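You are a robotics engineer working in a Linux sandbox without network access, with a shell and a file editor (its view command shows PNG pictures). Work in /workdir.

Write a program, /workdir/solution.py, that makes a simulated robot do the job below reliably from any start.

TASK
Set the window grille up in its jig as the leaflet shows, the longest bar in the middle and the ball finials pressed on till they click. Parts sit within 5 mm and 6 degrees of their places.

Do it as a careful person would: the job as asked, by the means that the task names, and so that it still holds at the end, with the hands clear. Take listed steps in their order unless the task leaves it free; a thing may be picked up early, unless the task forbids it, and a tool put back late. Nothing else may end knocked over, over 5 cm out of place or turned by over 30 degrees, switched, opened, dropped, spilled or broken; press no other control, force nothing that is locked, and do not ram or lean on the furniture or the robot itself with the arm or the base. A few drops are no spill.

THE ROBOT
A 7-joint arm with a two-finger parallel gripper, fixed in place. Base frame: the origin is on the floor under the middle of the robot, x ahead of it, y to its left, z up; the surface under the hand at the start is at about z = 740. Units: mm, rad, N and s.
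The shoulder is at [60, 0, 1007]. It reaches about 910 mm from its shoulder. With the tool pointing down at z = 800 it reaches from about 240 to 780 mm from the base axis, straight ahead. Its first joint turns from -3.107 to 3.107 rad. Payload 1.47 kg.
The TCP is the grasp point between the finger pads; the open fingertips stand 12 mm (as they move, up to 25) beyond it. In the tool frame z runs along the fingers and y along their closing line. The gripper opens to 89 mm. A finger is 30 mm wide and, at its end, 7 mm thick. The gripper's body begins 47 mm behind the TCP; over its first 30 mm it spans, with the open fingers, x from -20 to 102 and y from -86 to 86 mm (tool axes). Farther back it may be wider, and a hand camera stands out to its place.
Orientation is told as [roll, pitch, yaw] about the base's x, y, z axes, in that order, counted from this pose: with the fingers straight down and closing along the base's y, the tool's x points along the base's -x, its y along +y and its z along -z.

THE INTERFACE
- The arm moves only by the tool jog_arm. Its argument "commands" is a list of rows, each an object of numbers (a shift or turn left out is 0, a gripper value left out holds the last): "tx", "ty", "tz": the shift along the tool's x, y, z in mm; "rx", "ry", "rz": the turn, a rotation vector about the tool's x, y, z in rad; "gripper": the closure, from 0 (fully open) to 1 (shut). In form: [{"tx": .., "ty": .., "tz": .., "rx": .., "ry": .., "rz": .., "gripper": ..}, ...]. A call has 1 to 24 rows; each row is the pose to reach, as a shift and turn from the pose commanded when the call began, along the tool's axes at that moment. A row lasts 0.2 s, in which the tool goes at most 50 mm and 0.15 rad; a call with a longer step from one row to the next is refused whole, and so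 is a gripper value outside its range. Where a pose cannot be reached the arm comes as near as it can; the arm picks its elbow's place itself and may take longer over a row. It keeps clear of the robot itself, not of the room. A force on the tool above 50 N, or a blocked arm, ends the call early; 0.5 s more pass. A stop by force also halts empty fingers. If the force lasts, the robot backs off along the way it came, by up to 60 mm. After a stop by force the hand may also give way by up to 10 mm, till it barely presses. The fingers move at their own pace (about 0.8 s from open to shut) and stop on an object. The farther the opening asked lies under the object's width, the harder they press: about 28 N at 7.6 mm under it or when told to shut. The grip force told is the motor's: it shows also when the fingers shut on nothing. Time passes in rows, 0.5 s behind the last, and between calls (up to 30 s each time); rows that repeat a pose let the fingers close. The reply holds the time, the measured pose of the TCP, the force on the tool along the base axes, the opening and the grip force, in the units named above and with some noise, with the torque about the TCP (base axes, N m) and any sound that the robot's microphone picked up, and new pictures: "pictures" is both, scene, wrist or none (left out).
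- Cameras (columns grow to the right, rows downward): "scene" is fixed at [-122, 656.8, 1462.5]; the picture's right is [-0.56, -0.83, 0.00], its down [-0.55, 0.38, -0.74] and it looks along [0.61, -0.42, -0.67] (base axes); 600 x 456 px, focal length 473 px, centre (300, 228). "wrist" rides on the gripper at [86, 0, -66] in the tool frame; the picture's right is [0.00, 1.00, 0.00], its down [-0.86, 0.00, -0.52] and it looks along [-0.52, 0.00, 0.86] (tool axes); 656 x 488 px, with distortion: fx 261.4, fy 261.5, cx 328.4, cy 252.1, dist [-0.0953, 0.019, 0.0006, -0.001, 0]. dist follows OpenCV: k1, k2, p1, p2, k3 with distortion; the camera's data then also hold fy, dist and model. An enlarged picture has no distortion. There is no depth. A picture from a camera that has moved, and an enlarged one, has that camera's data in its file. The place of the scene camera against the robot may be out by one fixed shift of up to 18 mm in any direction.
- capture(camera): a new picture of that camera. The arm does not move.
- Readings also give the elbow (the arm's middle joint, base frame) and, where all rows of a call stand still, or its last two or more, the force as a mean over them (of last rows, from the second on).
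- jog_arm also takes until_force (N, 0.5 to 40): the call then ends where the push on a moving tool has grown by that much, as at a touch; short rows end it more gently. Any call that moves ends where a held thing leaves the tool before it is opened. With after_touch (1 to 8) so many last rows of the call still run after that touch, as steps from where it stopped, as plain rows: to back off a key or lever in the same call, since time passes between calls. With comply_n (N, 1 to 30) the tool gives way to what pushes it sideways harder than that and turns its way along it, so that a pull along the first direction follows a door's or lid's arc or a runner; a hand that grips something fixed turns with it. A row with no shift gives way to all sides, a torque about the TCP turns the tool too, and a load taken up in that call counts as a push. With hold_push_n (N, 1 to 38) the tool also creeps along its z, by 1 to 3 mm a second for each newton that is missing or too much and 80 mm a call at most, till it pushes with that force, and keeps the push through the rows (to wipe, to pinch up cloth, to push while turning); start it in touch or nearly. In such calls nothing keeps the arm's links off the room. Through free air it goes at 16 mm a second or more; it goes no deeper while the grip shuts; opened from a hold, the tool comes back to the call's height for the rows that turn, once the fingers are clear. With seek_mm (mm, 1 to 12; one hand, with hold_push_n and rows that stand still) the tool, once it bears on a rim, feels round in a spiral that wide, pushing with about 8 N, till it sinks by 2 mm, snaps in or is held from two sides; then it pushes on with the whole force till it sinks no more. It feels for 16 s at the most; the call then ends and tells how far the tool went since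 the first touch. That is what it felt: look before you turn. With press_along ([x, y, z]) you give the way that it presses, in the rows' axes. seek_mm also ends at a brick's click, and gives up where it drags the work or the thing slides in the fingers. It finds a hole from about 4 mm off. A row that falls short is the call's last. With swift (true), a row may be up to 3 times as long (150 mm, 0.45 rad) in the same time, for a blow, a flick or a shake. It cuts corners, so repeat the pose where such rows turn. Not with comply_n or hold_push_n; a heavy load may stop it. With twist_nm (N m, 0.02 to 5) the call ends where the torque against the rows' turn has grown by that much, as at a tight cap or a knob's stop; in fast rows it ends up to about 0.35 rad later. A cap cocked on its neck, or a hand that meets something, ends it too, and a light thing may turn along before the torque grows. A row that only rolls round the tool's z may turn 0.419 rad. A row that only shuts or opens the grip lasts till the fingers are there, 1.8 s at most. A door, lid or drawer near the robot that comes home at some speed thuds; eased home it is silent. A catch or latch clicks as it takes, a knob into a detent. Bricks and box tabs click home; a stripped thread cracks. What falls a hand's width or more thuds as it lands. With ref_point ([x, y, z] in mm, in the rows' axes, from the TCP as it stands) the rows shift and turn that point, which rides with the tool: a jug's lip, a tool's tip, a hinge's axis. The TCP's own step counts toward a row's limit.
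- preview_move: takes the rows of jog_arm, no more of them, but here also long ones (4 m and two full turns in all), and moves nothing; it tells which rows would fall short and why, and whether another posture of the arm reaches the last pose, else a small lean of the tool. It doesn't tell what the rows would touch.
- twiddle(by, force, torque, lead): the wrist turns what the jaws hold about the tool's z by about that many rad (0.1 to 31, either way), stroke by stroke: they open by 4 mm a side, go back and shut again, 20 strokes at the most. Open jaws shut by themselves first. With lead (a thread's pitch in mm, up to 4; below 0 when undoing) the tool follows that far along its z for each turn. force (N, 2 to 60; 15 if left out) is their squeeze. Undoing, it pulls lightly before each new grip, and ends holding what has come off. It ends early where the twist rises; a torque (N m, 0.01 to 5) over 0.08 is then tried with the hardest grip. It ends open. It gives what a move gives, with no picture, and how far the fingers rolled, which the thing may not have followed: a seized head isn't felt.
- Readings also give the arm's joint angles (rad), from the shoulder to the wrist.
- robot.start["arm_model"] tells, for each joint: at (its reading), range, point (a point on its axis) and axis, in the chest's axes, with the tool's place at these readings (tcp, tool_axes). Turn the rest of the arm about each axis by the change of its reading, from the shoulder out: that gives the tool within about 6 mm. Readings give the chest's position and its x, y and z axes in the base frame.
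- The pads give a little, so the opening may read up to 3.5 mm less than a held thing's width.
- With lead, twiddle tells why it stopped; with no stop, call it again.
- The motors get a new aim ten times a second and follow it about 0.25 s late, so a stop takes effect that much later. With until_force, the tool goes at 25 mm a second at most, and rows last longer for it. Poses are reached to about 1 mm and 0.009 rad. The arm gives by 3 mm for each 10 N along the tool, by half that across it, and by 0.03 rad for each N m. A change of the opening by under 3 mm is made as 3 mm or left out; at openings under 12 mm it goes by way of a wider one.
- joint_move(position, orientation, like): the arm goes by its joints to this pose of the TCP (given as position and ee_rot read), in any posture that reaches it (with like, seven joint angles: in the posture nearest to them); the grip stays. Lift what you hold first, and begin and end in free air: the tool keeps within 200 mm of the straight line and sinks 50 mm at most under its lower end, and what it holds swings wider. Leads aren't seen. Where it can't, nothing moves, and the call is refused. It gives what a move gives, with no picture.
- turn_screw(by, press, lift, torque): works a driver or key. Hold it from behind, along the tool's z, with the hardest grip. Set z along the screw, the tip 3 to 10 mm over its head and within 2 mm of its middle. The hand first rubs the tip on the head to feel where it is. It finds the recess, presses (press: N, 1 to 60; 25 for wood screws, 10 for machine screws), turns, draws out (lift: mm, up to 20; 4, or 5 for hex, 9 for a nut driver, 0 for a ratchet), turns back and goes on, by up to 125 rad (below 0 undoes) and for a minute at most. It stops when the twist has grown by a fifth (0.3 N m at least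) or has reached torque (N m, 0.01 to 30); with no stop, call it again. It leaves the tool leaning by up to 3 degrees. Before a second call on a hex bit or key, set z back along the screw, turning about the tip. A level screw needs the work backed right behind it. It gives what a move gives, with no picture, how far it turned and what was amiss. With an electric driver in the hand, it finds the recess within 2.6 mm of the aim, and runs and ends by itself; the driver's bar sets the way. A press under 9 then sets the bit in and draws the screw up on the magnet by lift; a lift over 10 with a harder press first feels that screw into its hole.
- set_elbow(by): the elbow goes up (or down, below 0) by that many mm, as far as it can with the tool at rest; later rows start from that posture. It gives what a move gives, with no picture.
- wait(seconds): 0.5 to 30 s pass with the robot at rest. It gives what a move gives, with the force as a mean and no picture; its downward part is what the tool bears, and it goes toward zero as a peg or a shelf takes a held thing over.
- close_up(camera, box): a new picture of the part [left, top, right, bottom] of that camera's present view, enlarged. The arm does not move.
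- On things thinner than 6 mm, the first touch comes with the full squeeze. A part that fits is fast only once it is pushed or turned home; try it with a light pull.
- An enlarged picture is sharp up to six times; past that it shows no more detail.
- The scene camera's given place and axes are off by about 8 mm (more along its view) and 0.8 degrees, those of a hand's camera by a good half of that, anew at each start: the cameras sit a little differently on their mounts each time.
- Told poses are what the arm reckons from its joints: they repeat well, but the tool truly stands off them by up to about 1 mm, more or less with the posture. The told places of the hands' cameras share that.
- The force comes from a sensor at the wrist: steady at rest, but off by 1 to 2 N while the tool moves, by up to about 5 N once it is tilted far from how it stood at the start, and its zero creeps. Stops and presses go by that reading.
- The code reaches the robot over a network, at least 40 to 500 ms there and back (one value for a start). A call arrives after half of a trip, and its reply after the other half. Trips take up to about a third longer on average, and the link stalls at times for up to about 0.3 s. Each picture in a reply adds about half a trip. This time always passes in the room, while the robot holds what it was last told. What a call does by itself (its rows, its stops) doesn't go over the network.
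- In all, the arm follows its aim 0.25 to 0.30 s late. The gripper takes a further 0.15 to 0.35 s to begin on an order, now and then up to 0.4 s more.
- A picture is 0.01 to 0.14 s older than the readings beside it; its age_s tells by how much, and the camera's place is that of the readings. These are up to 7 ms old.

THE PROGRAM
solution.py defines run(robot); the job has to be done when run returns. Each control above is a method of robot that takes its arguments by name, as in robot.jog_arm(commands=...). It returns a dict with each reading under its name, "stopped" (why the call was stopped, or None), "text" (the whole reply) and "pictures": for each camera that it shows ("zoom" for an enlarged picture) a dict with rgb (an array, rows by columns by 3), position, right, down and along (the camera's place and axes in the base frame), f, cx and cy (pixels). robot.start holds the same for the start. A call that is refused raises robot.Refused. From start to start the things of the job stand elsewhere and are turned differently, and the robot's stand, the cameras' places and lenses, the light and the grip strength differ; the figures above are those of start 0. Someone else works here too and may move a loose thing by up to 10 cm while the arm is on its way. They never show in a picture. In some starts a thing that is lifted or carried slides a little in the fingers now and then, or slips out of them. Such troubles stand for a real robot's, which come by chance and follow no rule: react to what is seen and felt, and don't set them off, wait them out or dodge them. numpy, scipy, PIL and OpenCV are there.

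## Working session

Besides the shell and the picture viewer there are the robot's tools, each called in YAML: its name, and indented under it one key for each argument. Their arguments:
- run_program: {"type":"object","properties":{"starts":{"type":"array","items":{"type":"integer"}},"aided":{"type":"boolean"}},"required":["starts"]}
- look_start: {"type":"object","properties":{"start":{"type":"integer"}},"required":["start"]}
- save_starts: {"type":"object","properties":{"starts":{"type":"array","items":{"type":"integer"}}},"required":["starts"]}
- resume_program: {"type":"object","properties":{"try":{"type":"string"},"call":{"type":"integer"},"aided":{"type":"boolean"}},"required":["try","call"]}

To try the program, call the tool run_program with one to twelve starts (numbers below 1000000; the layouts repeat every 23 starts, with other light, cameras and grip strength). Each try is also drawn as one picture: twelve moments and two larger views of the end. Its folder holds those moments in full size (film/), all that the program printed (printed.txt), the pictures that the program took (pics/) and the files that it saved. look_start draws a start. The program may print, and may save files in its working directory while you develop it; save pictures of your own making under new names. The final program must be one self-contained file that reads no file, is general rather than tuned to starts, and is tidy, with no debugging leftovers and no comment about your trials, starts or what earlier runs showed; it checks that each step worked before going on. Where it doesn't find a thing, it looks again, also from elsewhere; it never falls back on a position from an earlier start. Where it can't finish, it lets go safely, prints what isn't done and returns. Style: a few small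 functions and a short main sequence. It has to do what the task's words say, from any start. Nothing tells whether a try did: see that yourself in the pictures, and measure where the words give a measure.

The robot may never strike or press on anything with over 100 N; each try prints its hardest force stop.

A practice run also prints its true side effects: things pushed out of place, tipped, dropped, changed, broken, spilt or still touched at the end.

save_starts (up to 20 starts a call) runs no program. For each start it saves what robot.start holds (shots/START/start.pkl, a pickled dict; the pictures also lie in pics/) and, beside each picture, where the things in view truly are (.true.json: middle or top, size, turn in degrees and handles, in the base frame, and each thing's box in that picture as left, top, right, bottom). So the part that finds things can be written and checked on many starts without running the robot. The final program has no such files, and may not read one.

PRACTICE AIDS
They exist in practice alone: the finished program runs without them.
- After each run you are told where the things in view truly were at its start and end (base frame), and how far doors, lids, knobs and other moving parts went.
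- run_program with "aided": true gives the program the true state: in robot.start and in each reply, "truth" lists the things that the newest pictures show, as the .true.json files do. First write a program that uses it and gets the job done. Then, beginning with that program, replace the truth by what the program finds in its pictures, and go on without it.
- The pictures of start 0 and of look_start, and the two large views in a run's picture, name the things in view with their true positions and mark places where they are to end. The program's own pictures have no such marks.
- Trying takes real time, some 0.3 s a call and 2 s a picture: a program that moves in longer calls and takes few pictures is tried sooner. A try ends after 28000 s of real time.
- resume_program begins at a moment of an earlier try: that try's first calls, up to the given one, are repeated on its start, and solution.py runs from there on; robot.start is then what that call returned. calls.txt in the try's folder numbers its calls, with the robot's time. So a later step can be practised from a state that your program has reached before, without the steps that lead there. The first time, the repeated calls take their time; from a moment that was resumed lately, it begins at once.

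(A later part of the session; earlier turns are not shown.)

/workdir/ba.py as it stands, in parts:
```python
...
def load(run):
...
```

run_program:
  starts: [83,84,85,86,87,88,89,90]

```text
start 83: the program ran to its end; ended at 2229 s after 1210 calls; force stops 0; side effects: none; picture: runs/043_start83/film.png
truly, at the start (base frame, mm): punched rail middle [450.0, -380.0, 766.0], turned -90.0 degrees; punched rail middle [505.0, -380.0, 766.0], turned -90.0 degrees; punched rail middle [559.0, -381.0, 766.0], turned -91.0 degrees; short square bar middle [555.0, 179.0, 844.0], turned -90.0 degrees; medium square bar middle [555.0, 323.0, 857.0], turned -90.0 degrees; long square bar middle [555.0, 371.0, 869.0], turned -90.0 degrees; medium square bar middle [555.0, 275.0, 857.0], turned -90.0 degrees; short square bar middle [555.0, 227.0, 844.0], turned -90.0 degrees; knuckled sleeve middle [357.0, 21.0, 770.0], turned 166.0 degrees; knuckled sleeve middle [516.0, 119.0, 770.0], turned -117.0 degrees; knuckled sleeve middle [266.0, -28.0, 770.0], turned 48.0 degrees; scroll ring middle [422.0, 149.0, 763.0], turned -17.0 degrees; scroll ring middle [632.0, 109.0, 763.0], turned 123.0 degrees; scroll ring middle [629.0, 346.0, 763.0], turned 111.0 degrees; scroll ring middle [400.0, 437.0, 763.0], turned -100.0 degrees; ball finial middle [364.0, -67.0, 750.0], turned 136.0 degrees
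truly, at the end (base frame, mm): punched rail middle [460.0, -51.0, 788.0], turned -90.0 degrees; punched rail middle [460.0, -50.0, 910.0], turned -90.0 degrees; punched rail middle [460.0, -50.0, 856.0], turned -90.0 degrees; short square bar middle [460.0, -166.0, 844.0], turned -180.0 degrees; medium square bar middle [460.0, 8.0, 857.0], turned 180.0 degrees; long square bar middle [460.0, -50.0, 869.0], turned -90.0 degrees; medium square bar middle [460.0, -108.0, 857.0], turned 180.0 degrees; short square bar middle [460.0, 66.0, 844.0], turned 180.0 degrees; knuckled sleeve middle [460.0, 66.0, 822.0], turned 121.0 degrees; knuckled sleeve middle [461.0, -50.0, 822.0], turned -143.0 degrees; knuckled sleeve middle [459.0, -167.0, 822.0], turned 12.0 degrees; scroll ring middle [462.0, 36.0, 883.0], turned 90.0 degrees; scroll ring middle [460.0, -79.0, 883.0], turned 90.0 degrees; scroll ring middle [461.0, -20.0, 883.0], turned 90.0 degrees; scroll ring middle [459.0, -137.0, 883.0], turned 90.0 degrees; ball finial middle [460.0, -108.0, 966.0], turned -51.0 degrees

start 84: the program ran to its end; ended at 2338 s after 1282 calls; force stops 0; side effects: none; picture: runs/043_start84/film.png
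truly, at the start (base frame, mm): punched rail middle [500.0, -330.0, 766.0], turned -90.0 degrees; punched rail middle [555.0, -330.0, 766.0], turned -90.0 degrees; punched rail middle [620.0, -333.0, 766.0], turned -93.0 degrees; short square bar middle [605.0, 229.0, 844.0], turned -90.0 degrees; medium square bar middle [605.0, 373.0, 857.0], turned -90.0 degrees; long square bar middle [605.0, 421.0, 869.0], turned -90.0 degrees; medium square bar middle [605.0, 325.0, 857.0], turned -90.0 degrees; short square bar middle [605.0, 277.0, 844.0], turned -90.0 degrees; knuckled sleeve middle [566.0, 139.0, 770.0], turned 164.0 degrees; knuckled sleeve middle [538.0, 530.0, 770.0], turned -60.0 degrees; knuckled sleeve middle [335.0, 270.0, 770.0], turned 167.0 degrees; scroll ring middle [434.0, 170.0, 748.0], turned -99.0 degrees; scroll ring middle [460.0, 449.0, 763.0], turned 20.0 degrees; scroll ring middle [651.0, 282.0, 763.0], turned -125.0 degrees; scroll ring middle [343.0, 335.0, 763.0], turned 125.0 degrees; ball finial middle [432.0, 110.0, 750.0], turned -14.0 degrees
truly, at the end (base frame, mm): punched rail middle [510.0, 0.0, 856.0], turned -90.0 degrees; punched rail middle [511.0, 0.0, 910.0], turned -90.0 degrees; punched rail middle [510.0, 0.0, 788.0], turned -90.0 degrees; short square bar middle [510.0, -116.0, 845.0], turned -180.0 degrees; medium square bar middle [510.0, 58.0, 857.0], turned 179.0 degrees; long square bar middle [510.0, 0.0, 870.0], turned 0.0 degrees; medium square bar middle [510.0, -58.0, 857.0], turned -180.0 degrees; short square bar middle [510.0, 116.0, 845.0], turned -180.0 degrees; knuckled sleeve middle [511.0, 116.0, 822.0], turned -155.0 degrees; knuckled sleeve middle [510.0, 1.0, 822.0], turned -124.0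 degrees; knuckled sleeve middle [510.0, -116.0, 822.0], turned 72.0 degrees; scroll ring middle [511.0, 87.0, 883.0], turned 90.0 degrees; scroll ring middle [511.0, -87.0, 883.0], turned -90.0 degrees; scroll ring middle [510.0, 28.0, 883.0], turned -90.0 degrees; scroll ring middle [510.0, -29.0, 883.0], turned -90.0 degrees; ball finial middle [510.0, -1.0, 991.0], turned 15.0 degrees

start 85: the program ran to its end; ended at 2455 s after 1370 calls; force stops 0; side effects: none; picture: runs/043_start85/film.png
truly, at the start (base frame, mm): punched rail middle [595.0, -480.0, 766.0], turned -88.0 degrees; punched rail middle [655.0, -480.0, 766.0], turned -90.0 degrees; punched rail middle [698.0, -484.0, 766.0], turned -91.0 degrees; short square bar middle [705.0, 79.0, 844.0], turned -90.0 degrees; medium square bar middle [705.0, 223.0, 857.0], turned -90.0 degrees; long square bar middle [705.0, 271.0, 869.0], turned -90.0 degrees; medium square bar middle [705.0, 175.0, 857.0], turned -90.0 degrees; short square bar middle [705.0, 127.0, 844.0], turned -90.0 degrees; knuckled sleeve middle [668.0, 236.0, 770.0], turned 121.0 degrees; knuckled sleeve middle [633.0, 121.0, 770.0], turned 48.0 degrees; knuckled sleeve middle [745.0, -218.0, 770.0], turned 88.0 degrees; scroll ring middle [594.0, 316.0, 763.0], turned 65.0 degrees; scroll ring middle [726.0, 30.0, 763.0], turned 166.0 degrees; scroll ring middle [501.0, 120.0, 777.0], turned -124.0 degrees; scroll ring middle [399.0, 58.0, 763.0], turned 141.0 degrees; ball finial middle [442.0, -283.0, 750.0], turned -167.0 degrees
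truly, at the end (base frame, mm): punched rail middle [610.0, -151.0, 788.0], turned -90.0 degrees; punched rail middle [610.0, -151.0, 910.0], turned -90.0 degrees; punched rail middle [610.0, -150.0, 856.0], turned 90.0 degrees; short square bar middle [610.0, -266.0, 844.0], turned -180.0 degrees; medium square bar middle [610.0, -92.0, 857.0], turned 0.0 degrees; long square bar middle [610.0, -150.0, 869.0], turned -90.0 degrees; medium square bar middle [610.0, -208.0, 857.0], turned 180.0 degrees; short square bar middle [610.0, -34.0, 844.0], turned 0.0 degrees; knuckled sleeve middle [610.0, -34.0, 822.0], turned 23.0 degrees; knuckled sleeve middle [611.0, -150.0, 822.0], turned 138.0 degrees; knuckled sleeve middle [610.0, -267.0, 822.0], turned 142.0 degrees; scroll ring middle [611.0, -237.0, 883.0], turned -90.0 degrees; scroll ring middle [609.0, -63.0, 883.0], turned -90.0 degrees; scroll ring middle [611.0, -179.0, 883.0], turned 90.0 degrees; scroll ring middle [609.0, -121.0, 883.0], turned -90.0 degrees; ball finial middle [610.0, -208.0, 966.0], turned -75.0 degrees

start 86: the program ran to its end; ended at 3172 s after 1829 calls; force stops 0; side effects: wg ring2 on the floor; picture: runs/043_start86/film.png
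truly, at the start (base frame, mm): punched rail middle [500.0, -380.0, 766.0], turned -90.0 degrees; punched rail middle [555.0, -380.0, 766.0], turned -90.0 degrees; punched rail middle [610.0, -380.0, 766.0], turned -90.0 degrees; short square bar middle [605.0, 179.0, 844.0], turned -90.0 degrees; medium square bar middle [605.0, 323.0, 857.0], turned -90.0 degrees; long square bar middle [605.0, 371.0, 869.0], turned -90.0 degrees; medium square bar middle [605.0, 275.0, 857.0], turned -90.0 degrees; short square bar middle [605.0, 227.0, 844.0], turned -90.0 degrees; knuckled sleeve middle [446.0, 173.0, 770.0], turned -128.0 degrees; knuckled sleeve middle [670.0, 153.0, 770.0], turned -129.0 degrees; knuckled sleeve middle [396.0, 20.0, 770.0], turned 129.0 degrees; scroll ring middle [455.0, 388.0, 763.0], turned -49.0 degrees; scroll ring middle [649.0, 67.0, 763.0], turned -4.0 degrees; scroll ring middle [583.0, -155.0, 748.0], turned 61.0 degrees; scroll ring middle [431.0, 443.0, 763.0], turned -21.0 degrees; ball finial middle [664.0, -93.0, 750.0], turned -179.0 degrees
truly, at the end (base frame, mm): punched rail middle [510.0, -51.0, 788.0], turned -90.0 degrees; punched rail middle [555.0, -380.0, 766.0], turned -90.0 degrees; punched rail middle [510.0, -50.0, 856.0], turned 90.0 degrees; short square bar middle [510.0, -166.0, 844.0], turned 180.0 degrees; medium square bar middle [510.0, 8.0, 857.0], turned 180.0 degrees; long square bar middle [510.0, -50.0, 869.0], turned -90.0 degrees; medium square bar middle [510.0, -108.0, 857.0], turned 180.0 degrees; short square bar middle [510.0, 66.0, 844.0], turned -180.0 degrees; knuckled sleeve middle [509.0, -166.0, 822.0], turned 157.0 degrees; knuckled sleeve middle [511.0, -51.0, 822.0], turned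 -124.0 degrees; knuckled sleeve middle [510.0, 65.0, 822.0], turned 83.0 degrees; scroll ring middle [511.0, -79.0, 883.0], turned -89.0 degrees; scroll ring middle [509.0, -136.0, 883.0], turned -89.0 degrees; scroll ring middle [510.0, -20.0, 883.0], turned 91.0 degrees; ball finial middle [664.0, -93.0, 750.0], turned -179.0 degrees; ball finial middle [432.0, -268.0, 750.0], turned -4.0 degrees
Trying again: the ring is not where it was.
Trying again: a move was cut short.
Trying again: a move was cut short.
Trying again: a move was cut short.
Trying again: a move was cut short.
Trying again: a move was cut short.
Trying again: a move was cut short.
Trying again: a move was cut short.
Trying again: a move was cut short.
Trying again: a move was cut short.
Trying again: a move was cut short.
Trying again: a move was cut short.
Trying again: a move was cut short.
Trying again: a move was cut short.
Trying again: a move was cut short.
Trying again: a move was cut short.
Trying again: a move was cut short.
Stopped, as a ring could not be set in its place. Not mounted: 5 x finial, 1 x rail, 1 x ring.

start 87: the program ran to its end; ended at 2066 s after 1261 calls; force stops 0; side effects: none; picture: runs/043_start87/film.png
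truly, at the start (base frame, mm): punched rail middle [511.0, -478.0, 766.0], turned -93.0 degrees; punched rail middle [555.0, -480.0, 766.0], turned -90.0 degrees; punched rail middle [595.0, -479.0, 766.0], turned -90.0 degrees; short square bar middle [605.0, 79.0, 844.0], turned -90.0 degrees; medium square bar middle [605.0, 223.0, 857.0], turned -90.0 degrees; long square bar middle [605.0, 271.0, 869.0], turned -90.0 degrees; medium square bar middle [605.0, 175.0, 857.0], turned -90.0 degrees; short square bar middle [605.0, 127.0, 844.0], turned -90.0 degrees; knuckled sleeve middle [717.0, -71.0, 770.0], turned -92.0 degrees; knuckled sleeve middle [374.0, -226.0, 770.0], turned 4.0 degrees; knuckled sleeve middle [322.0, 46.0, 770.0], turned 73.0 degrees; scroll ring middle [439.0, 109.0, 763.0], turned -27.0 degrees; scroll ring middle [601.0, -19.0, 763.0], turned 24.0 degrees; scroll ring middle [553.0, 293.0, 763.0], turned 122.0 degrees; scroll ring middle [305.0, -97.0, 763.0], turned 102.0 degrees; ball finial middle [425.0, -145.0, 750.0], turned 141.0 degrees
truly, at the end (base frame, mm): punched rail middle [510.0, -150.0, 788.0], turned -90.0 degrees; punched rail middle [511.0, -150.0, 910.0], turned -90.0 degrees; punched rail middle [511.0, -150.0, 856.0], turned -90.0 degrees; short square bar middle [511.0, -266.0, 845.0], turned -180.0 degrees; medium square bar middle [510.0, -92.0, 857.0], turned -180.0 degrees; long square bar middle [511.0, -150.0, 870.0], turned -90.0 degrees; medium square bar middle [511.0, -208.0, 857.0], turned -180.0 degrees; short square bar middle [510.0, -34.0, 844.0], turned 0.0 degrees; knuckled sleeve middle [511.0, -35.0, 822.0], turned -147.0 degrees; knuckled sleeve middle [510.0, -266.0, 822.0],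 turned -10.0 degrees; knuckled sleeve middle [510.0, -150.0, 822.0], turned 167.0 degrees; scroll ring middle [510.0, -178.0, 883.0], turned -89.0 degrees; scroll ring middle [511.0, -236.0, 883.0], turned -90.0 degrees; scroll ring middle [511.0, -62.0, 883.0], turned 91.0 degrees; scroll ring middle [511.0, -122.0, 883.0], turned -90.0 degrees; ball finial middle [511.0, -266.0, 941.0], turned -75.0 degrees

start 88: the program ran to its end; ended at 2634 s after 1566 calls; force stops 0; side effects: none; picture: runs/043_start88/film.png
truly, at the start (base frame, mm): punched rail middle [700.0, 93.0, 766.0], turned -45.0 degrees; punched rail middle [732.0, 124.0, 766.0], turned -45.0 degrees; punched rail middle [773.0, 167.0, 766.0], turned -46.0 degrees; short square bar middle [372.0, 554.0, 844.0], turned -45.0 degrees; medium square bar middle [270.0, 656.0, 857.0], turned -45.0 degrees; long square bar middle [236.0, 690.0, 869.0], turned -45.0 degrees; medium square bar middle [304.0, 622.0, 857.0], turned -45.0 degrees; short square bar middle [338.0, 588.0, 844.0], turned -45.0 degrees; knuckled sleeve middle [121.0, 644.0, 770.0], turned 115.0 degrees; knuckled sleeve middle [216.0, 503.0, 770.0], turned -152.0 degrees; knuckled sleeve middle [614.0, 321.0, 770.0], turned 114.0 degrees; scroll ring middle [274.0, 776.0, 763.0], turned 79.0 degrees; scroll ring middle [426.0, 236.0, 763.0], turned 126.0 degrees; scroll ring middle [240.0, 271.0, 763.0], turned -179.0 degrees; scroll ring middle [398.0, 620.0, 763.0], turned 62.0 degrees; ball finial middle [452.0, 158.0, 750.0], turned -38.0 degrees
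truly, at the end (base frame, mm): punched rail middle [467.0, 325.0, 856.0], turned -45.0 degrees; punched rail middle [467.0, 325.0, 910.0], turned 135.0 degrees; punched rail middle [467.0, 325.0, 788.0], turned -45.0 degrees; short square bar middle [549.0, 243.0, 844.0], turned -135.0 degrees; medium square bar middle [426.0, 366.0, 857.0], turned 45.0 degrees; long square bar middle [467.0, 325.0, 869.0], turned -45.0 degrees; medium square bar middle [508.0, 284.0, 857.0], turned -134.0 degrees; short square bar middle [385.0, 407.0, 844.0], turned 46.0 degrees; knuckled sleeve middle [384.0, 407.0, 822.0], turned 121.0 degrees; knuckled sleeve middle [549.0, 243.0, 822.0], turned 113.0 degrees; knuckled sleeve middle [467.0, 326.0, 822.0], turned -126.0 degrees; scroll ring middle [446.0, 347.0, 883.0], turned 135.0 degrees; scroll ring middle [407.0, 387.0, 883.0], turned -45.0 degrees; scroll ring middle [488.0, 303.0, 883.0], turned 136.0 degrees; scroll ring middle [529.0, 264.0, 883.0], turned -45.0 degrees; ball finial middle [467.0, 325.0, 991.0], turned -57.0 degrees
Trying again: the short bar has slipped out.
Trying again: a move was cut short.

start 89: the program ran to its end; ended at 2423 s after 1247 calls; force stops 0; side effects: none; picture: runs/043_start89/film.png
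truly, at the start (base frame, mm): punched rail middle [693.0, 85.0, 766.0], turned -45.0 degrees; punched rail middle [733.0, 131.0, 766.0], turned -47.0 degrees; punched rail middle [775.0, 173.0, 766.0], turned -43.0 degrees; short square bar middle [372.0, 554.0, 844.0], turned -45.0 degrees; medium square bar middle [270.0, 656.0, 857.0], turned -45.0 degrees; long square bar middle [236.0, 690.0, 869.0], turned -45.0 degrees; medium square bar middle [304.0, 622.0, 857.0], turned -45.0 degrees; short square bar middle [338.0, 588.0, 844.0], turned -45.0 degrees; knuckled sleeve middle [227.0, 586.0, 770.0], turned -105.0 degrees; knuckled sleeve middle [495.0, 654.0, 770.0], turned 31.0 degrees; knuckled sleeve middle [439.0, 474.0, 770.0], turned -116.0 degrees; scroll ring middle [184.0, 543.0, 763.0], turned -133.0 degrees; scroll ring middle [227.0, 299.0, 763.0], turned -170.0 degrees; scroll ring middle [240.0, 247.0, 763.0], turned 56.0 degrees; scroll ring middle [205.0, 528.0, 763.0], turned 109.0 degrees; ball finial middle [308.0, 363.0, 750.0], turned 15.0 degrees
truly, at the end (base frame, mm): punched rail middle [467.0, 325.0, 788.0], turned -45.0 degrees; punched rail middle [467.0, 325.0, 856.0], turned -45.0 degrees; punched rail middle [468.0, 326.0, 910.0], turned 135.0 degrees; short square bar middle [549.0, 243.0, 844.0], turned -135.0 degrees; medium square bar middle [426.0, 367.0, 857.0], turned 45.0 degrees; long square bar middle [467.0, 325.0, 870.0], turned -45.0 degrees; medium square bar middle [508.0, 284.0, 857.0], turned -135.0 degrees; short square bar middle [385.0, 408.0, 845.0], turned -135.0 degrees; knuckled sleeve middle [467.0, 326.0, 822.0], turned -18.0 degrees; knuckled sleeve middle [385.0, 407.0, 822.0], turned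 -59.0 degrees; knuckled sleeve middle [549.0, 243.0, 822.0], turned -133.0 degrees; scroll ring middle [406.0, 387.0, 883.0], turned -46.0 degrees; scroll ring middle [488.0, 306.0, 883.0], turned 135.0 degrees; scroll ring middle [529.0, 263.0, 883.0], turned -46.0 degrees; scroll ring middle [448.0, 346.0, 883.0], turned 134.0 degrees; ball finial middle [468.0, 325.0, 991.0], turned -166.0 degrees

start 90: the program ran to its end; ended at 2117 s after 1349 calls; force stops 0; side effects: none; picture: runs/043_start90/film.png
truly, at the start (base frame, mm): punched rail middle [500.0, -480.0, 766.0], turned -90.0 degrees; punched rail middle [564.0, -481.0, 766.0], turned -86.0 degrees; punched rail middle [610.0, -480.0, 766.0], turned -90.0 degrees; short square bar middle [605.0, 79.0, 844.0], turned -90.0 degrees; medium square bar middle [605.0, 223.0, 857.0], turned -90.0 degrees; long square bar middle [605.0, 271.0, 869.0], turned -90.0 degrees; medium square bar middle [605.0, 175.0, 857.0], turned -90.0 degrees; short square bar middle [605.0, 127.0, 844.0], turned -90.0 degrees; knuckled sleeve middle [488.0, 349.0, 770.0], turned -65.0 degrees; knuckled sleeve middle [601.0, -33.0, 770.0], turned 91.0 degrees; knuckled sleeve middle [379.0, -176.0, 770.0], turned -100.0 degrees; scroll ring middle [419.0, 341.0, 763.0], turned -124.0 degrees; scroll ring middle [309.0, -79.0, 763.0], turned -63.0 degrees; scroll ring middle [545.0, 325.0, 763.0], turned -38.0 degrees; scroll ring middle [343.0, 51.0, 763.0], turned -179.0 degrees; ball finial middle [591.0, -137.0, 750.0], turned -22.0 degrees
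truly, at the end (base frame, mm): punched rail middle [510.0, -150.0, 788.0], turned -90.0 degrees; punched rail middle [510.0, -150.0, 856.0], turned -90.0 degrees; punched rail middle [510.0, -150.0, 910.0], turned -90.0 degrees; short square bar middle [510.0, -266.0, 844.0], turned 180.0 degrees; medium square bar middle [510.0, -92.0, 857.0], turned -180.0 degrees; long square bar middle [510.0, -150.0, 870.0], turned -90.0 degrees; medium square bar middle [510.0, -208.0, 857.0], turned -179.0 degrees; short square bar middle [510.0, -34.0, 844.0], turned 0.0 degrees; knuckled sleeve middle [510.0, -35.0, 822.0], turned -41.0 degrees; knuckled sleeve middle [510.0, -266.0, 822.0], turned 32.0 degrees; knuckled sleeve middle [511.0, -150.0, 822.0], turned -145.0 degrees; scroll ring middle [510.0, -237.0, 883.0], turned 91.0 degrees; scroll ring middle [510.0, -64.0, 883.0], turned 90.0 degrees; scroll ring middle [511.0, -122.0, 883.0], turned 90.0 degrees; scroll ring middle [511.0, -180.0, 883.0], turned 90.0 degrees; ball finial middle [510.0, -92.0, 966.0], turned 15.0 degrees
```

```bash
cd /workdir; ls runs/043_start86 runs/043_start86/film; ls runs/043_start86/pics | wc -l; ls runs/043_start86/pics | tail -8; awk '{print $4}' runs/043_start86/calls.txt | tail -130 | uniq -c | tr '\n' ' ' | tr -s ' '; tail -5 runs/043_start86/calls.txt
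```

```text
runs/043_start86:
calls.txt
film
film.png
pics
printed.txt
solution.py

runs/043_start86/film:
00_0s.png
01_47s.png
02_181s.png
03_301s.png
04_470s.png
05_718s.png
06_1104s.png
07_1359s.png
08_1674s.png
09_2067s.png
10_2819s.png
11_3172s.png
492
973_zoom.json
973_zoom.png
981_zoom.json
981_zoom.png
989_zoom.json
989_zoom.png
996_zoom.json
996_zoom.png
 1 wait 1 close_up 1 jog_arm 5 joint_move 6 jog_arm 3 wait 2 jog_arm 3 wait 2 jog_arm 3 wait 5 joint_move 1 wait 1 close_up 5 joint_move 1 wait 1 close_up 1 jog_arm 5 joint_move 1 jog_arm 1 wait 1 close_up 5 joint_move 1 wait 1 close_up 4 joint_move 1 wait 1 close_up 4 joint_move 1 wait 1 close_up 4 joint_move 1 wait 1 close_up 5 joint_move 1 wait 1 close_up 5 joint_move 1 wait 1 close_up 4 joint_move 1 wait 1 close_up 4 joint_move 1 wait 1 close_up 5 joint_move 1 wait 1 close_up 1 jog_arm 6 joint_move 6 jog_arm 3 wait 2 jog_arm 3 wait 1 jog_arm 1703 3166.3 s jog_arm
1704 3167.5 s wait
1705 3168.6 s wait
1706 3169.8 s wait
1707 3171.5 s jog_arm
```

View /workdir/runs/043_start86/film.png

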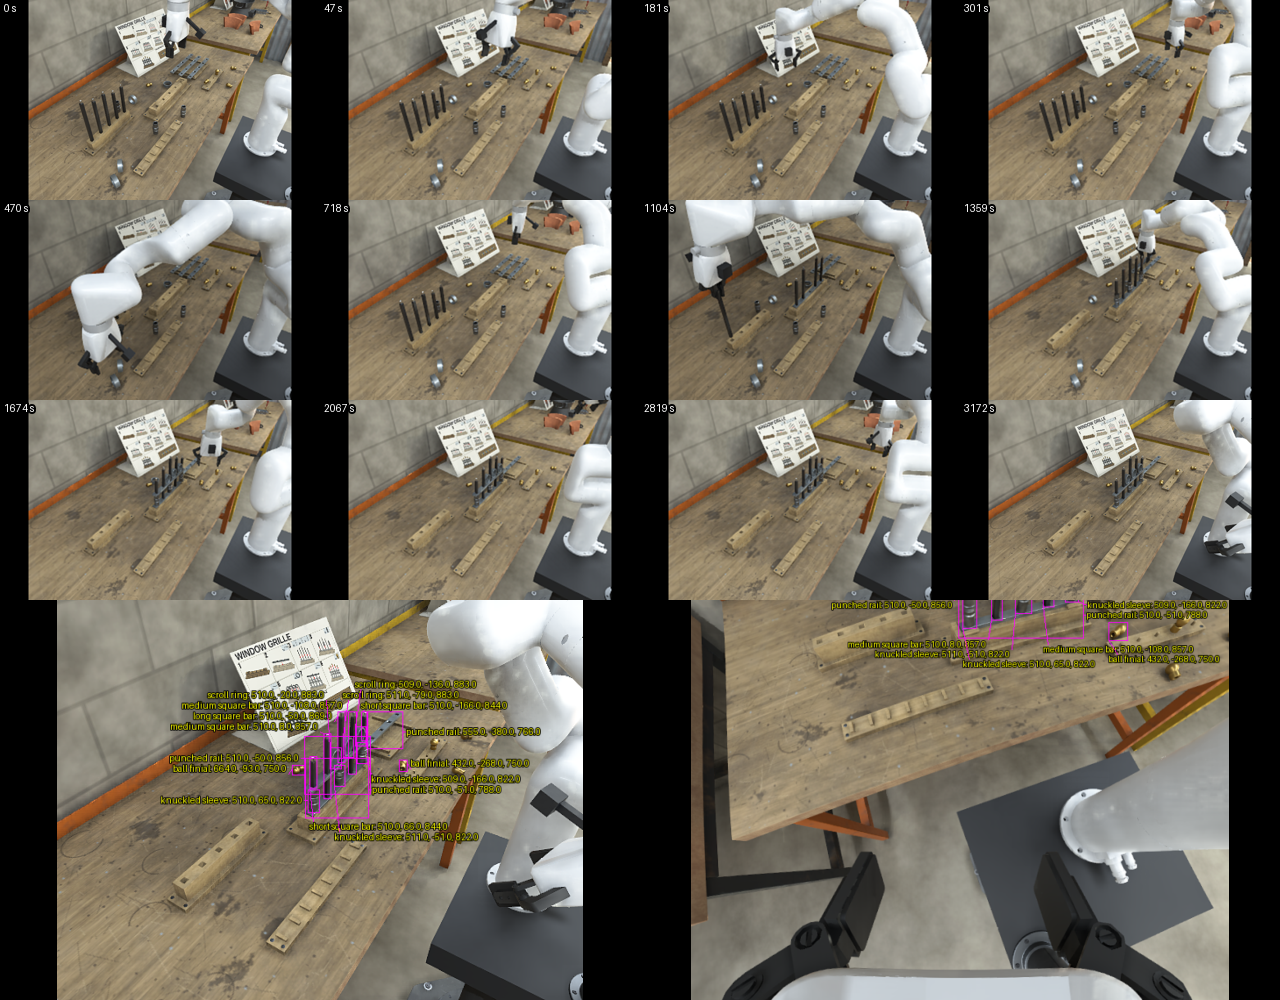

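```bash
cd /workdir && awk '$2>660 && $2<800' runs/043_start86/calls.txt | grep "close_up\|capture" | tr '\n' ';'; echo; awk '$2>1350 && $2<1900' runs/043_start86/calls.txt | grep "close_up\|capture" | tr '\n' ';'; ls runs/043_start86/pics | grep png | sort -n | tr '\n' ' ' | sed 's/_zoom.png/z/g; s/_wrist.png/w/g'; cat runs/043_start86/pics/973_zoom.json
```

```text
340 670.1 s close_up;346 684.0 s close_up;352 694.3 s close_up;358 709.1 s close_up;364 719.6 s close_up;371 734.1 s close_up;377 745.2 s close_up;383 759.1 s close_up;389 769.2 s close_up;396 784.2 s close_up;403 795.7 s close_up;
739 1352.4 s close_up;747 1364.6 s close_up;754 1381.2 s close_up;757 1384.6 s close_up;772 1413.0 s close_up;779 1424.1 s close_up;787 1435.4 s close_up;795 1447.6 s close_up;798 1450.5 s close_up;810 1470.5 s close_up;817 1482.2 s close_up;825 1493.6 s close_up;832 1506.6 s close_up;835 1509.5 s close_up;848 1534.3 s close_up;854 1543.9 s close_up;862 1556.0 s close_up;870 1570.5 s close_up;873 1573.4 s close_up;889 1602.4 s close_up;898 1626.1 s close_up;907 1638.1 s close_up;914 1649.3 s close_up;922 1668.2 s close_up;929 1679.7 s close_up;936 1696.8 s close_up;942 1707.1 s close_up;949 1724.7 s close_up;957 1737.4 s close_up;963 1749.5 s capture;966 1753.5 s capture;969 1756.6 s capture;972 1760.5 s capture;975 1764.8 s capture;978 1767.7 s capture;983 1774.5 s capture;986 1778.2 s capture;991 1785.1 s capture;994 1788.0 s capture;999 1794.8 s capture;1002 1797.7 s capture;1007 1804.8 s capture;1010 1807.8 s capture;1015 1814.7 s capture;1018 1817.8 s capture;1024 1839.0 s close_up;1031 1850.4 s close_up;1037 1866.8 s close_up;1043 1876.9 s close_up;000_scene.png 000w 007w 011w 015w 018w 022w 025w 032w 035w 041w 045w 051w 054w 060w 064w 070w 074w 080w 100z 108z 116z 124z 132z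 140z 147z 154z 161z 168z 176z 183z 189z 196z 204z 210z 217z 223z 232z 239z 247z 256z 266z 273z 280z 286z 292z 299z 306z 313z 319z 325z 332z 339z 345z 352z 358z 365z 374z 382z 389z 395z 401z 408z 415z 421z 428z 434z 441z 448z 454z 462z 468z 471z 482z 488z 496z 503z 506z 519z 526z 534z 541z 544z 556z 563z 571z 579z 582z 593z 600z 609z 616z 619z 631z 637z 646z 653z 656z 667z 673z 681z 689z 692z 706z 714z 723z 729z 732z 747z 757z 765z 771z 774z 788z 794z 803z 810z 813z 828z 835z 844z 852z 855z 867z 874z 882z 889z 893z 906z 912z 920z 928z 931z 948z 957z 966z 973z 981z 989z 996z 1002z 1009z 1017z 1023w 1026w 1029w 1032w 1036w 1039w 1044w 1047w 1052w 1055w 1060w 1063w 1068w 1071w 1076w 1079w 1085z 1092z 1099z 1105z 1113z 1121z 1130z 1133z 1146z 1153z 1157w 1160w 1163w 1166w 1169w 1172w 1177w 1180w 1185w 1188w 1193w 1196w 1201w 1204w 1209w 1212w 1217w 1267z 1274z 1283z 1290z 1296z 1303z 1309z 1316z 1323z 1329z 1335z 1342z 1396z 1403z 1412z 1419z 1425z 1431z 1438z 1445z 1452z 1458z 1464z 1471z 1528z 1535z 1544z 1551z 1557z 1563z 1569z 1576z 1583z 1589z 1596z 1603z 1656z 1663z 1672z 1679z 1685z 1692z 1698z 1705z 1712z 1718z 1724z 1731z 1785z 1792z 1801z 1808z 1814z 1820z 1826z 1833z 1840z 1846z 1852z 1860z {"position": [614.0, -144.2, 924.9], "right": [-0.7098, 0.7044, 0.0013], "down": [0.6022, 0.6058, 0.52], "along": [0.3655, 0.3699, -0.8542], "f": 933.0, "cx": 334.6, "cy": 377.6, "age_s": 0.02}
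```

```bash
cd /workdir && cat > pics.py <<'EOF'
import sys,glob,json,cv2,numpy as np
run,W,cols=sys.argv[1],int(sys.argv[2]),int(sys.argv[3]); ims=[]
for n in sys.argv[4:]:
    f=glob.glob(f'runs/{run}/pics/{int(n):03d}_*.png')[0]; im=cv2.imread(f); j=json.load(open(f[:-3]+'json'))
    p,a=np.array(j['position']),np.array(j['along']); h,w=im.shape[:2]
    d=a+np.array(j['right'])*(w/2-j['cx'])/j['f']+np.array(j['down'])*(h/2-j['cy'])/j['f']; g=p+d*(750-p[2])/d[2]
    im=cv2.resize(im,(W,W*3//4),interpolation=cv2.INTER_AREA); cv2.putText(im,f'{n} {g[0]:.0f},{g[1]:.0f}',(3,14),0,.45,(0,255,255),1); ims.append(im)
ims+=[ims[0]*0]*(-len(ims)%cols)
cv2.imwrite('v/x.png',np.vstack([np.hstack(ims[i:i+cols]) for i in range(0,len(ims),cols)]))
EOF
python pics.py 043_start86 300 5 482 488 496 503 506 519 526 534 541 544 931 948 957 966 973 981 989 996 1002 1009 1017 1085 1092 1099 1105
```

```text
(no output)
```

View /workdir/v/x.png

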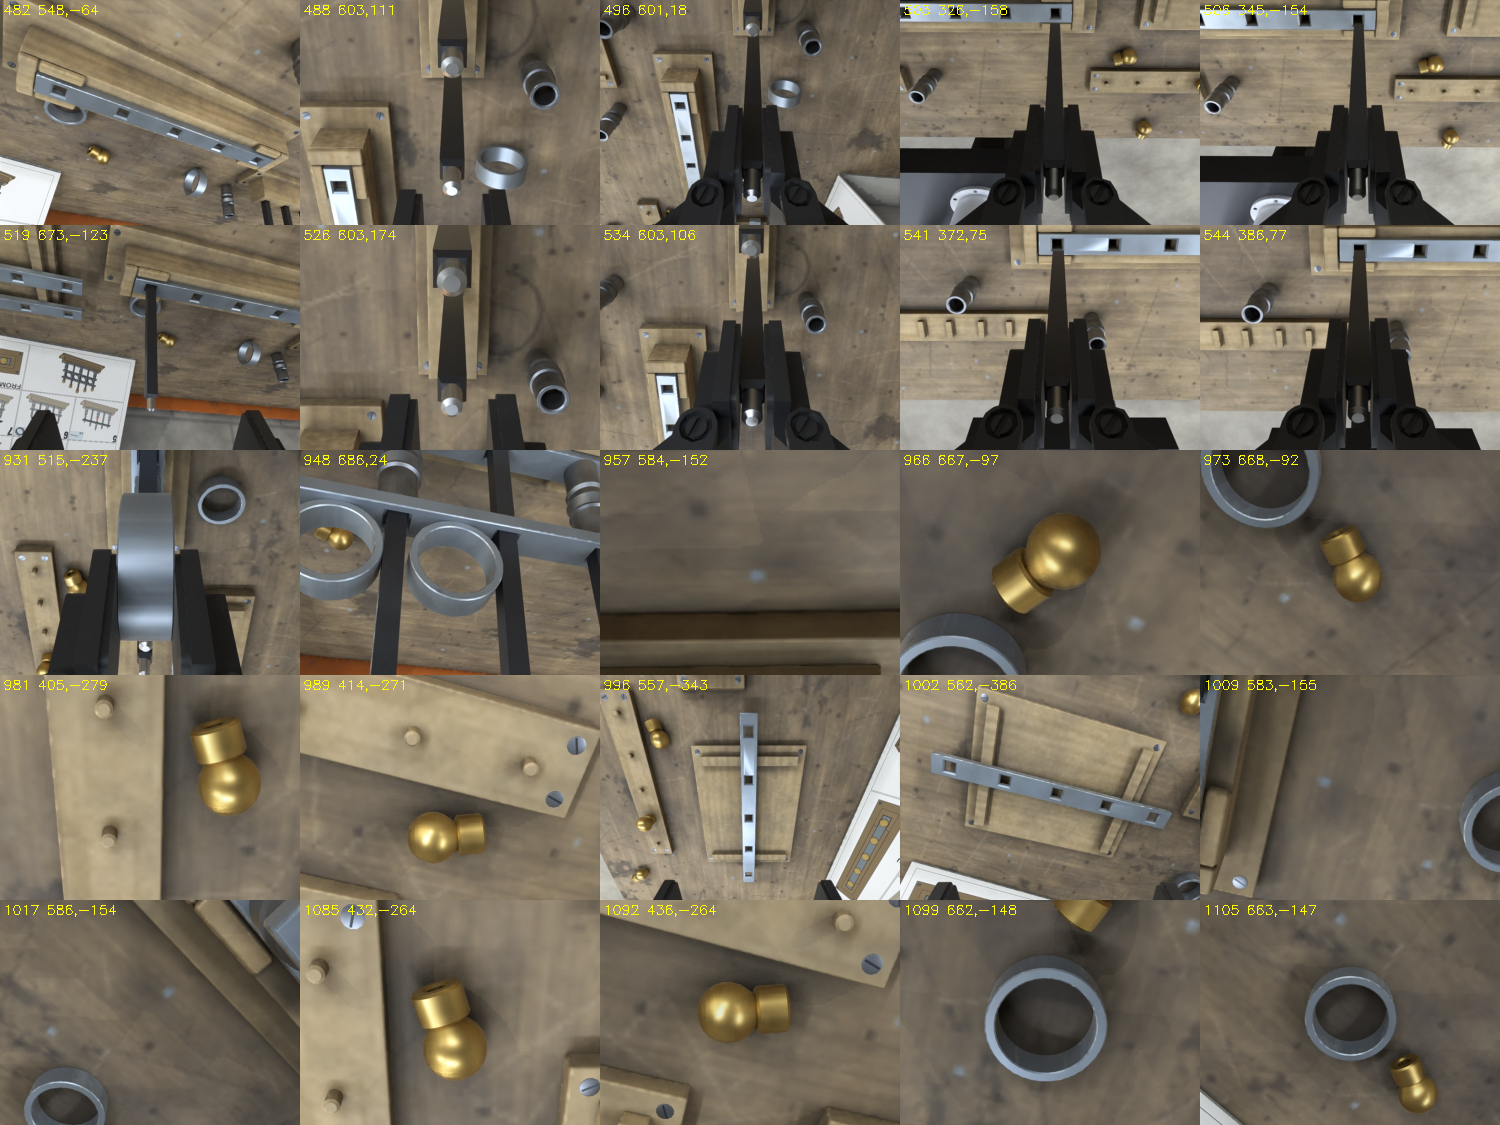

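```bash
cd /workdir && python pics.py 043_start86 370 4 1113 1121 1130 1133 1146 1153 1157 1160 1212 1217 1267 1274 1283 1290 1296 1303; awk '$1>1043 && $1<1200' runs/043_start86/calls.txt | awk '{printf "%s:%s:%s ", $1,$2,$4}' | sed 's/jog_arm/J/g; s/joint_move/M/g; s/wait/w/g'
```

```text
1044:1896.5:J 1045:1898.7:M 1046:1900.8:M 1047:1902.9:M 1048:1905.0:M 1049:1906.6:J 1050:1907.7:w 1051:1907.9:close_up 1052:1909.2:J 1053:1910.3:J 1054:1913.8:J 1055:1915.9:J 1056:1917.0:J 1057:1918.4:J 1058:1919.6:w 1059:1919.7:close_up 1060:1921.7:J 1061:1926.2:J 1062:1930.7:J 1063:1935.2:J 1064:1936.3:M 1065:1937.4:J 1066:1938.3:J 1067:1939.5:w 1068:1939.7:close_up 1069:1941.4:J 1070:1942.6:w 1071:1942.8:close_up 1072:1945.3:J 1073:1946.5:J 1074:1947.8:J 1075:1948.7:J 1076:1950.0:J 1077:1951.6:J 1078:1953.2:J 1079:1955.4:M 1080:1957.4:M 1081:1959.5:M 1082:1960.6:w 1083:1960.8:close_up 1084:1963.1:M 1085:1965.0:M 1086:1966.9:M 1087:1968.8:M 1088:1970.7:M 1089:1971.9:w 1090:1972.0:close_up 1091:1978.9:M 1092:1981.0:M 1093:1982.2:w 1094:1982.3:capture 1095:1984.9:M 1096:1986.1:w 1097:1986.2:capture 1098:1988.0:M 1099:1989.2:w 1100:1989.3:capture 1101:1992.0:M 1102:1993.1:w 1103:1993.3:capture 1104:1996.2:M 1105:1997.4:w 1106:1997.6:capture 1107:1999.1:M 1108:2000.3:w 1109:2000.4:capture 1110:2002.3:M 1111:2004.1:M 1112:2005.9:M 1113:2007.1:w 1114:2007.2:capture 1115:2008.8:M 1116:2010.0:w 1117:2010.1:capture 1118:2012.1:M 1119:2013.8:M 1120:2015.6:M 1121:2016.8:w 1122:2016.9:capture 1123:2019.3:M 1124:2020.4:w 1125:2020.6:capture 1126:2023.3:M 1127:2025.1:M 1128:2026.9:M 1129:2028.0:w 1130:2028.2:capture 1131:2029.8:M 1132:2030.9:w 1133:2031.1:capture 1134:2033.0:M 1135:2034.8:M 1136:2036.6:M 1137:2037.7:w 1138:2037.9:capture 1139:2039.6:M 1140:2040.7:w 1141:2040.9:capture 1142:2042.8:M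 1143:2044.6:M 1144:2046.4:M 1145:2047.5:w 1146:2047.7:capture 1147:2049.2:M 1148:2050.4:w 1149:2050.6:capture 1150:2052.5:M 1151:2054.3:M 1152:2056.1:M 1153:2057.3:w 1154:2057.4:capture 1155:2066.6:J 1156:2068.5:M 1157:2071.2:M 1158:2073.0:M 1159:2074.3:M 1160:2075.4:M 1161:2077.4:M 1162:2078.9:J 1163:2080.7:J 1164:2082.4:J 1165:2083.5:J 1166:2084.6:w 1167:2085.8:w 1168:2086.9:w 1169:2088.9:J 1170:2090.0:J 1171:2091.1:J 1172:2094.8:J 1173:2095.8:J 1174:2096.9:J 1175:2098.0:J 1176:2099.2:w 1177:2100.3:w 1178:2101.5:w 1179:2104.0:M 1180:2106.0:M 1181:2108.0:M 1182:2110.1:M 1183:2112.2:M 1184:2113.7:J 1185:2114.8:w 1186:2115.0:close_up 1187:2117.3:M 1188:2119.2:M 1189:2121.1:M 1190:2123.0:M 1191:2124.9:M 1192:2126.1:w 1193:2126.2:close_up 1194:2134.3:J 1195:2136.2:M 1196:2138.1:M 1197:2140.1:M 1198:2142.0:M 1199:2143.9:M 
```

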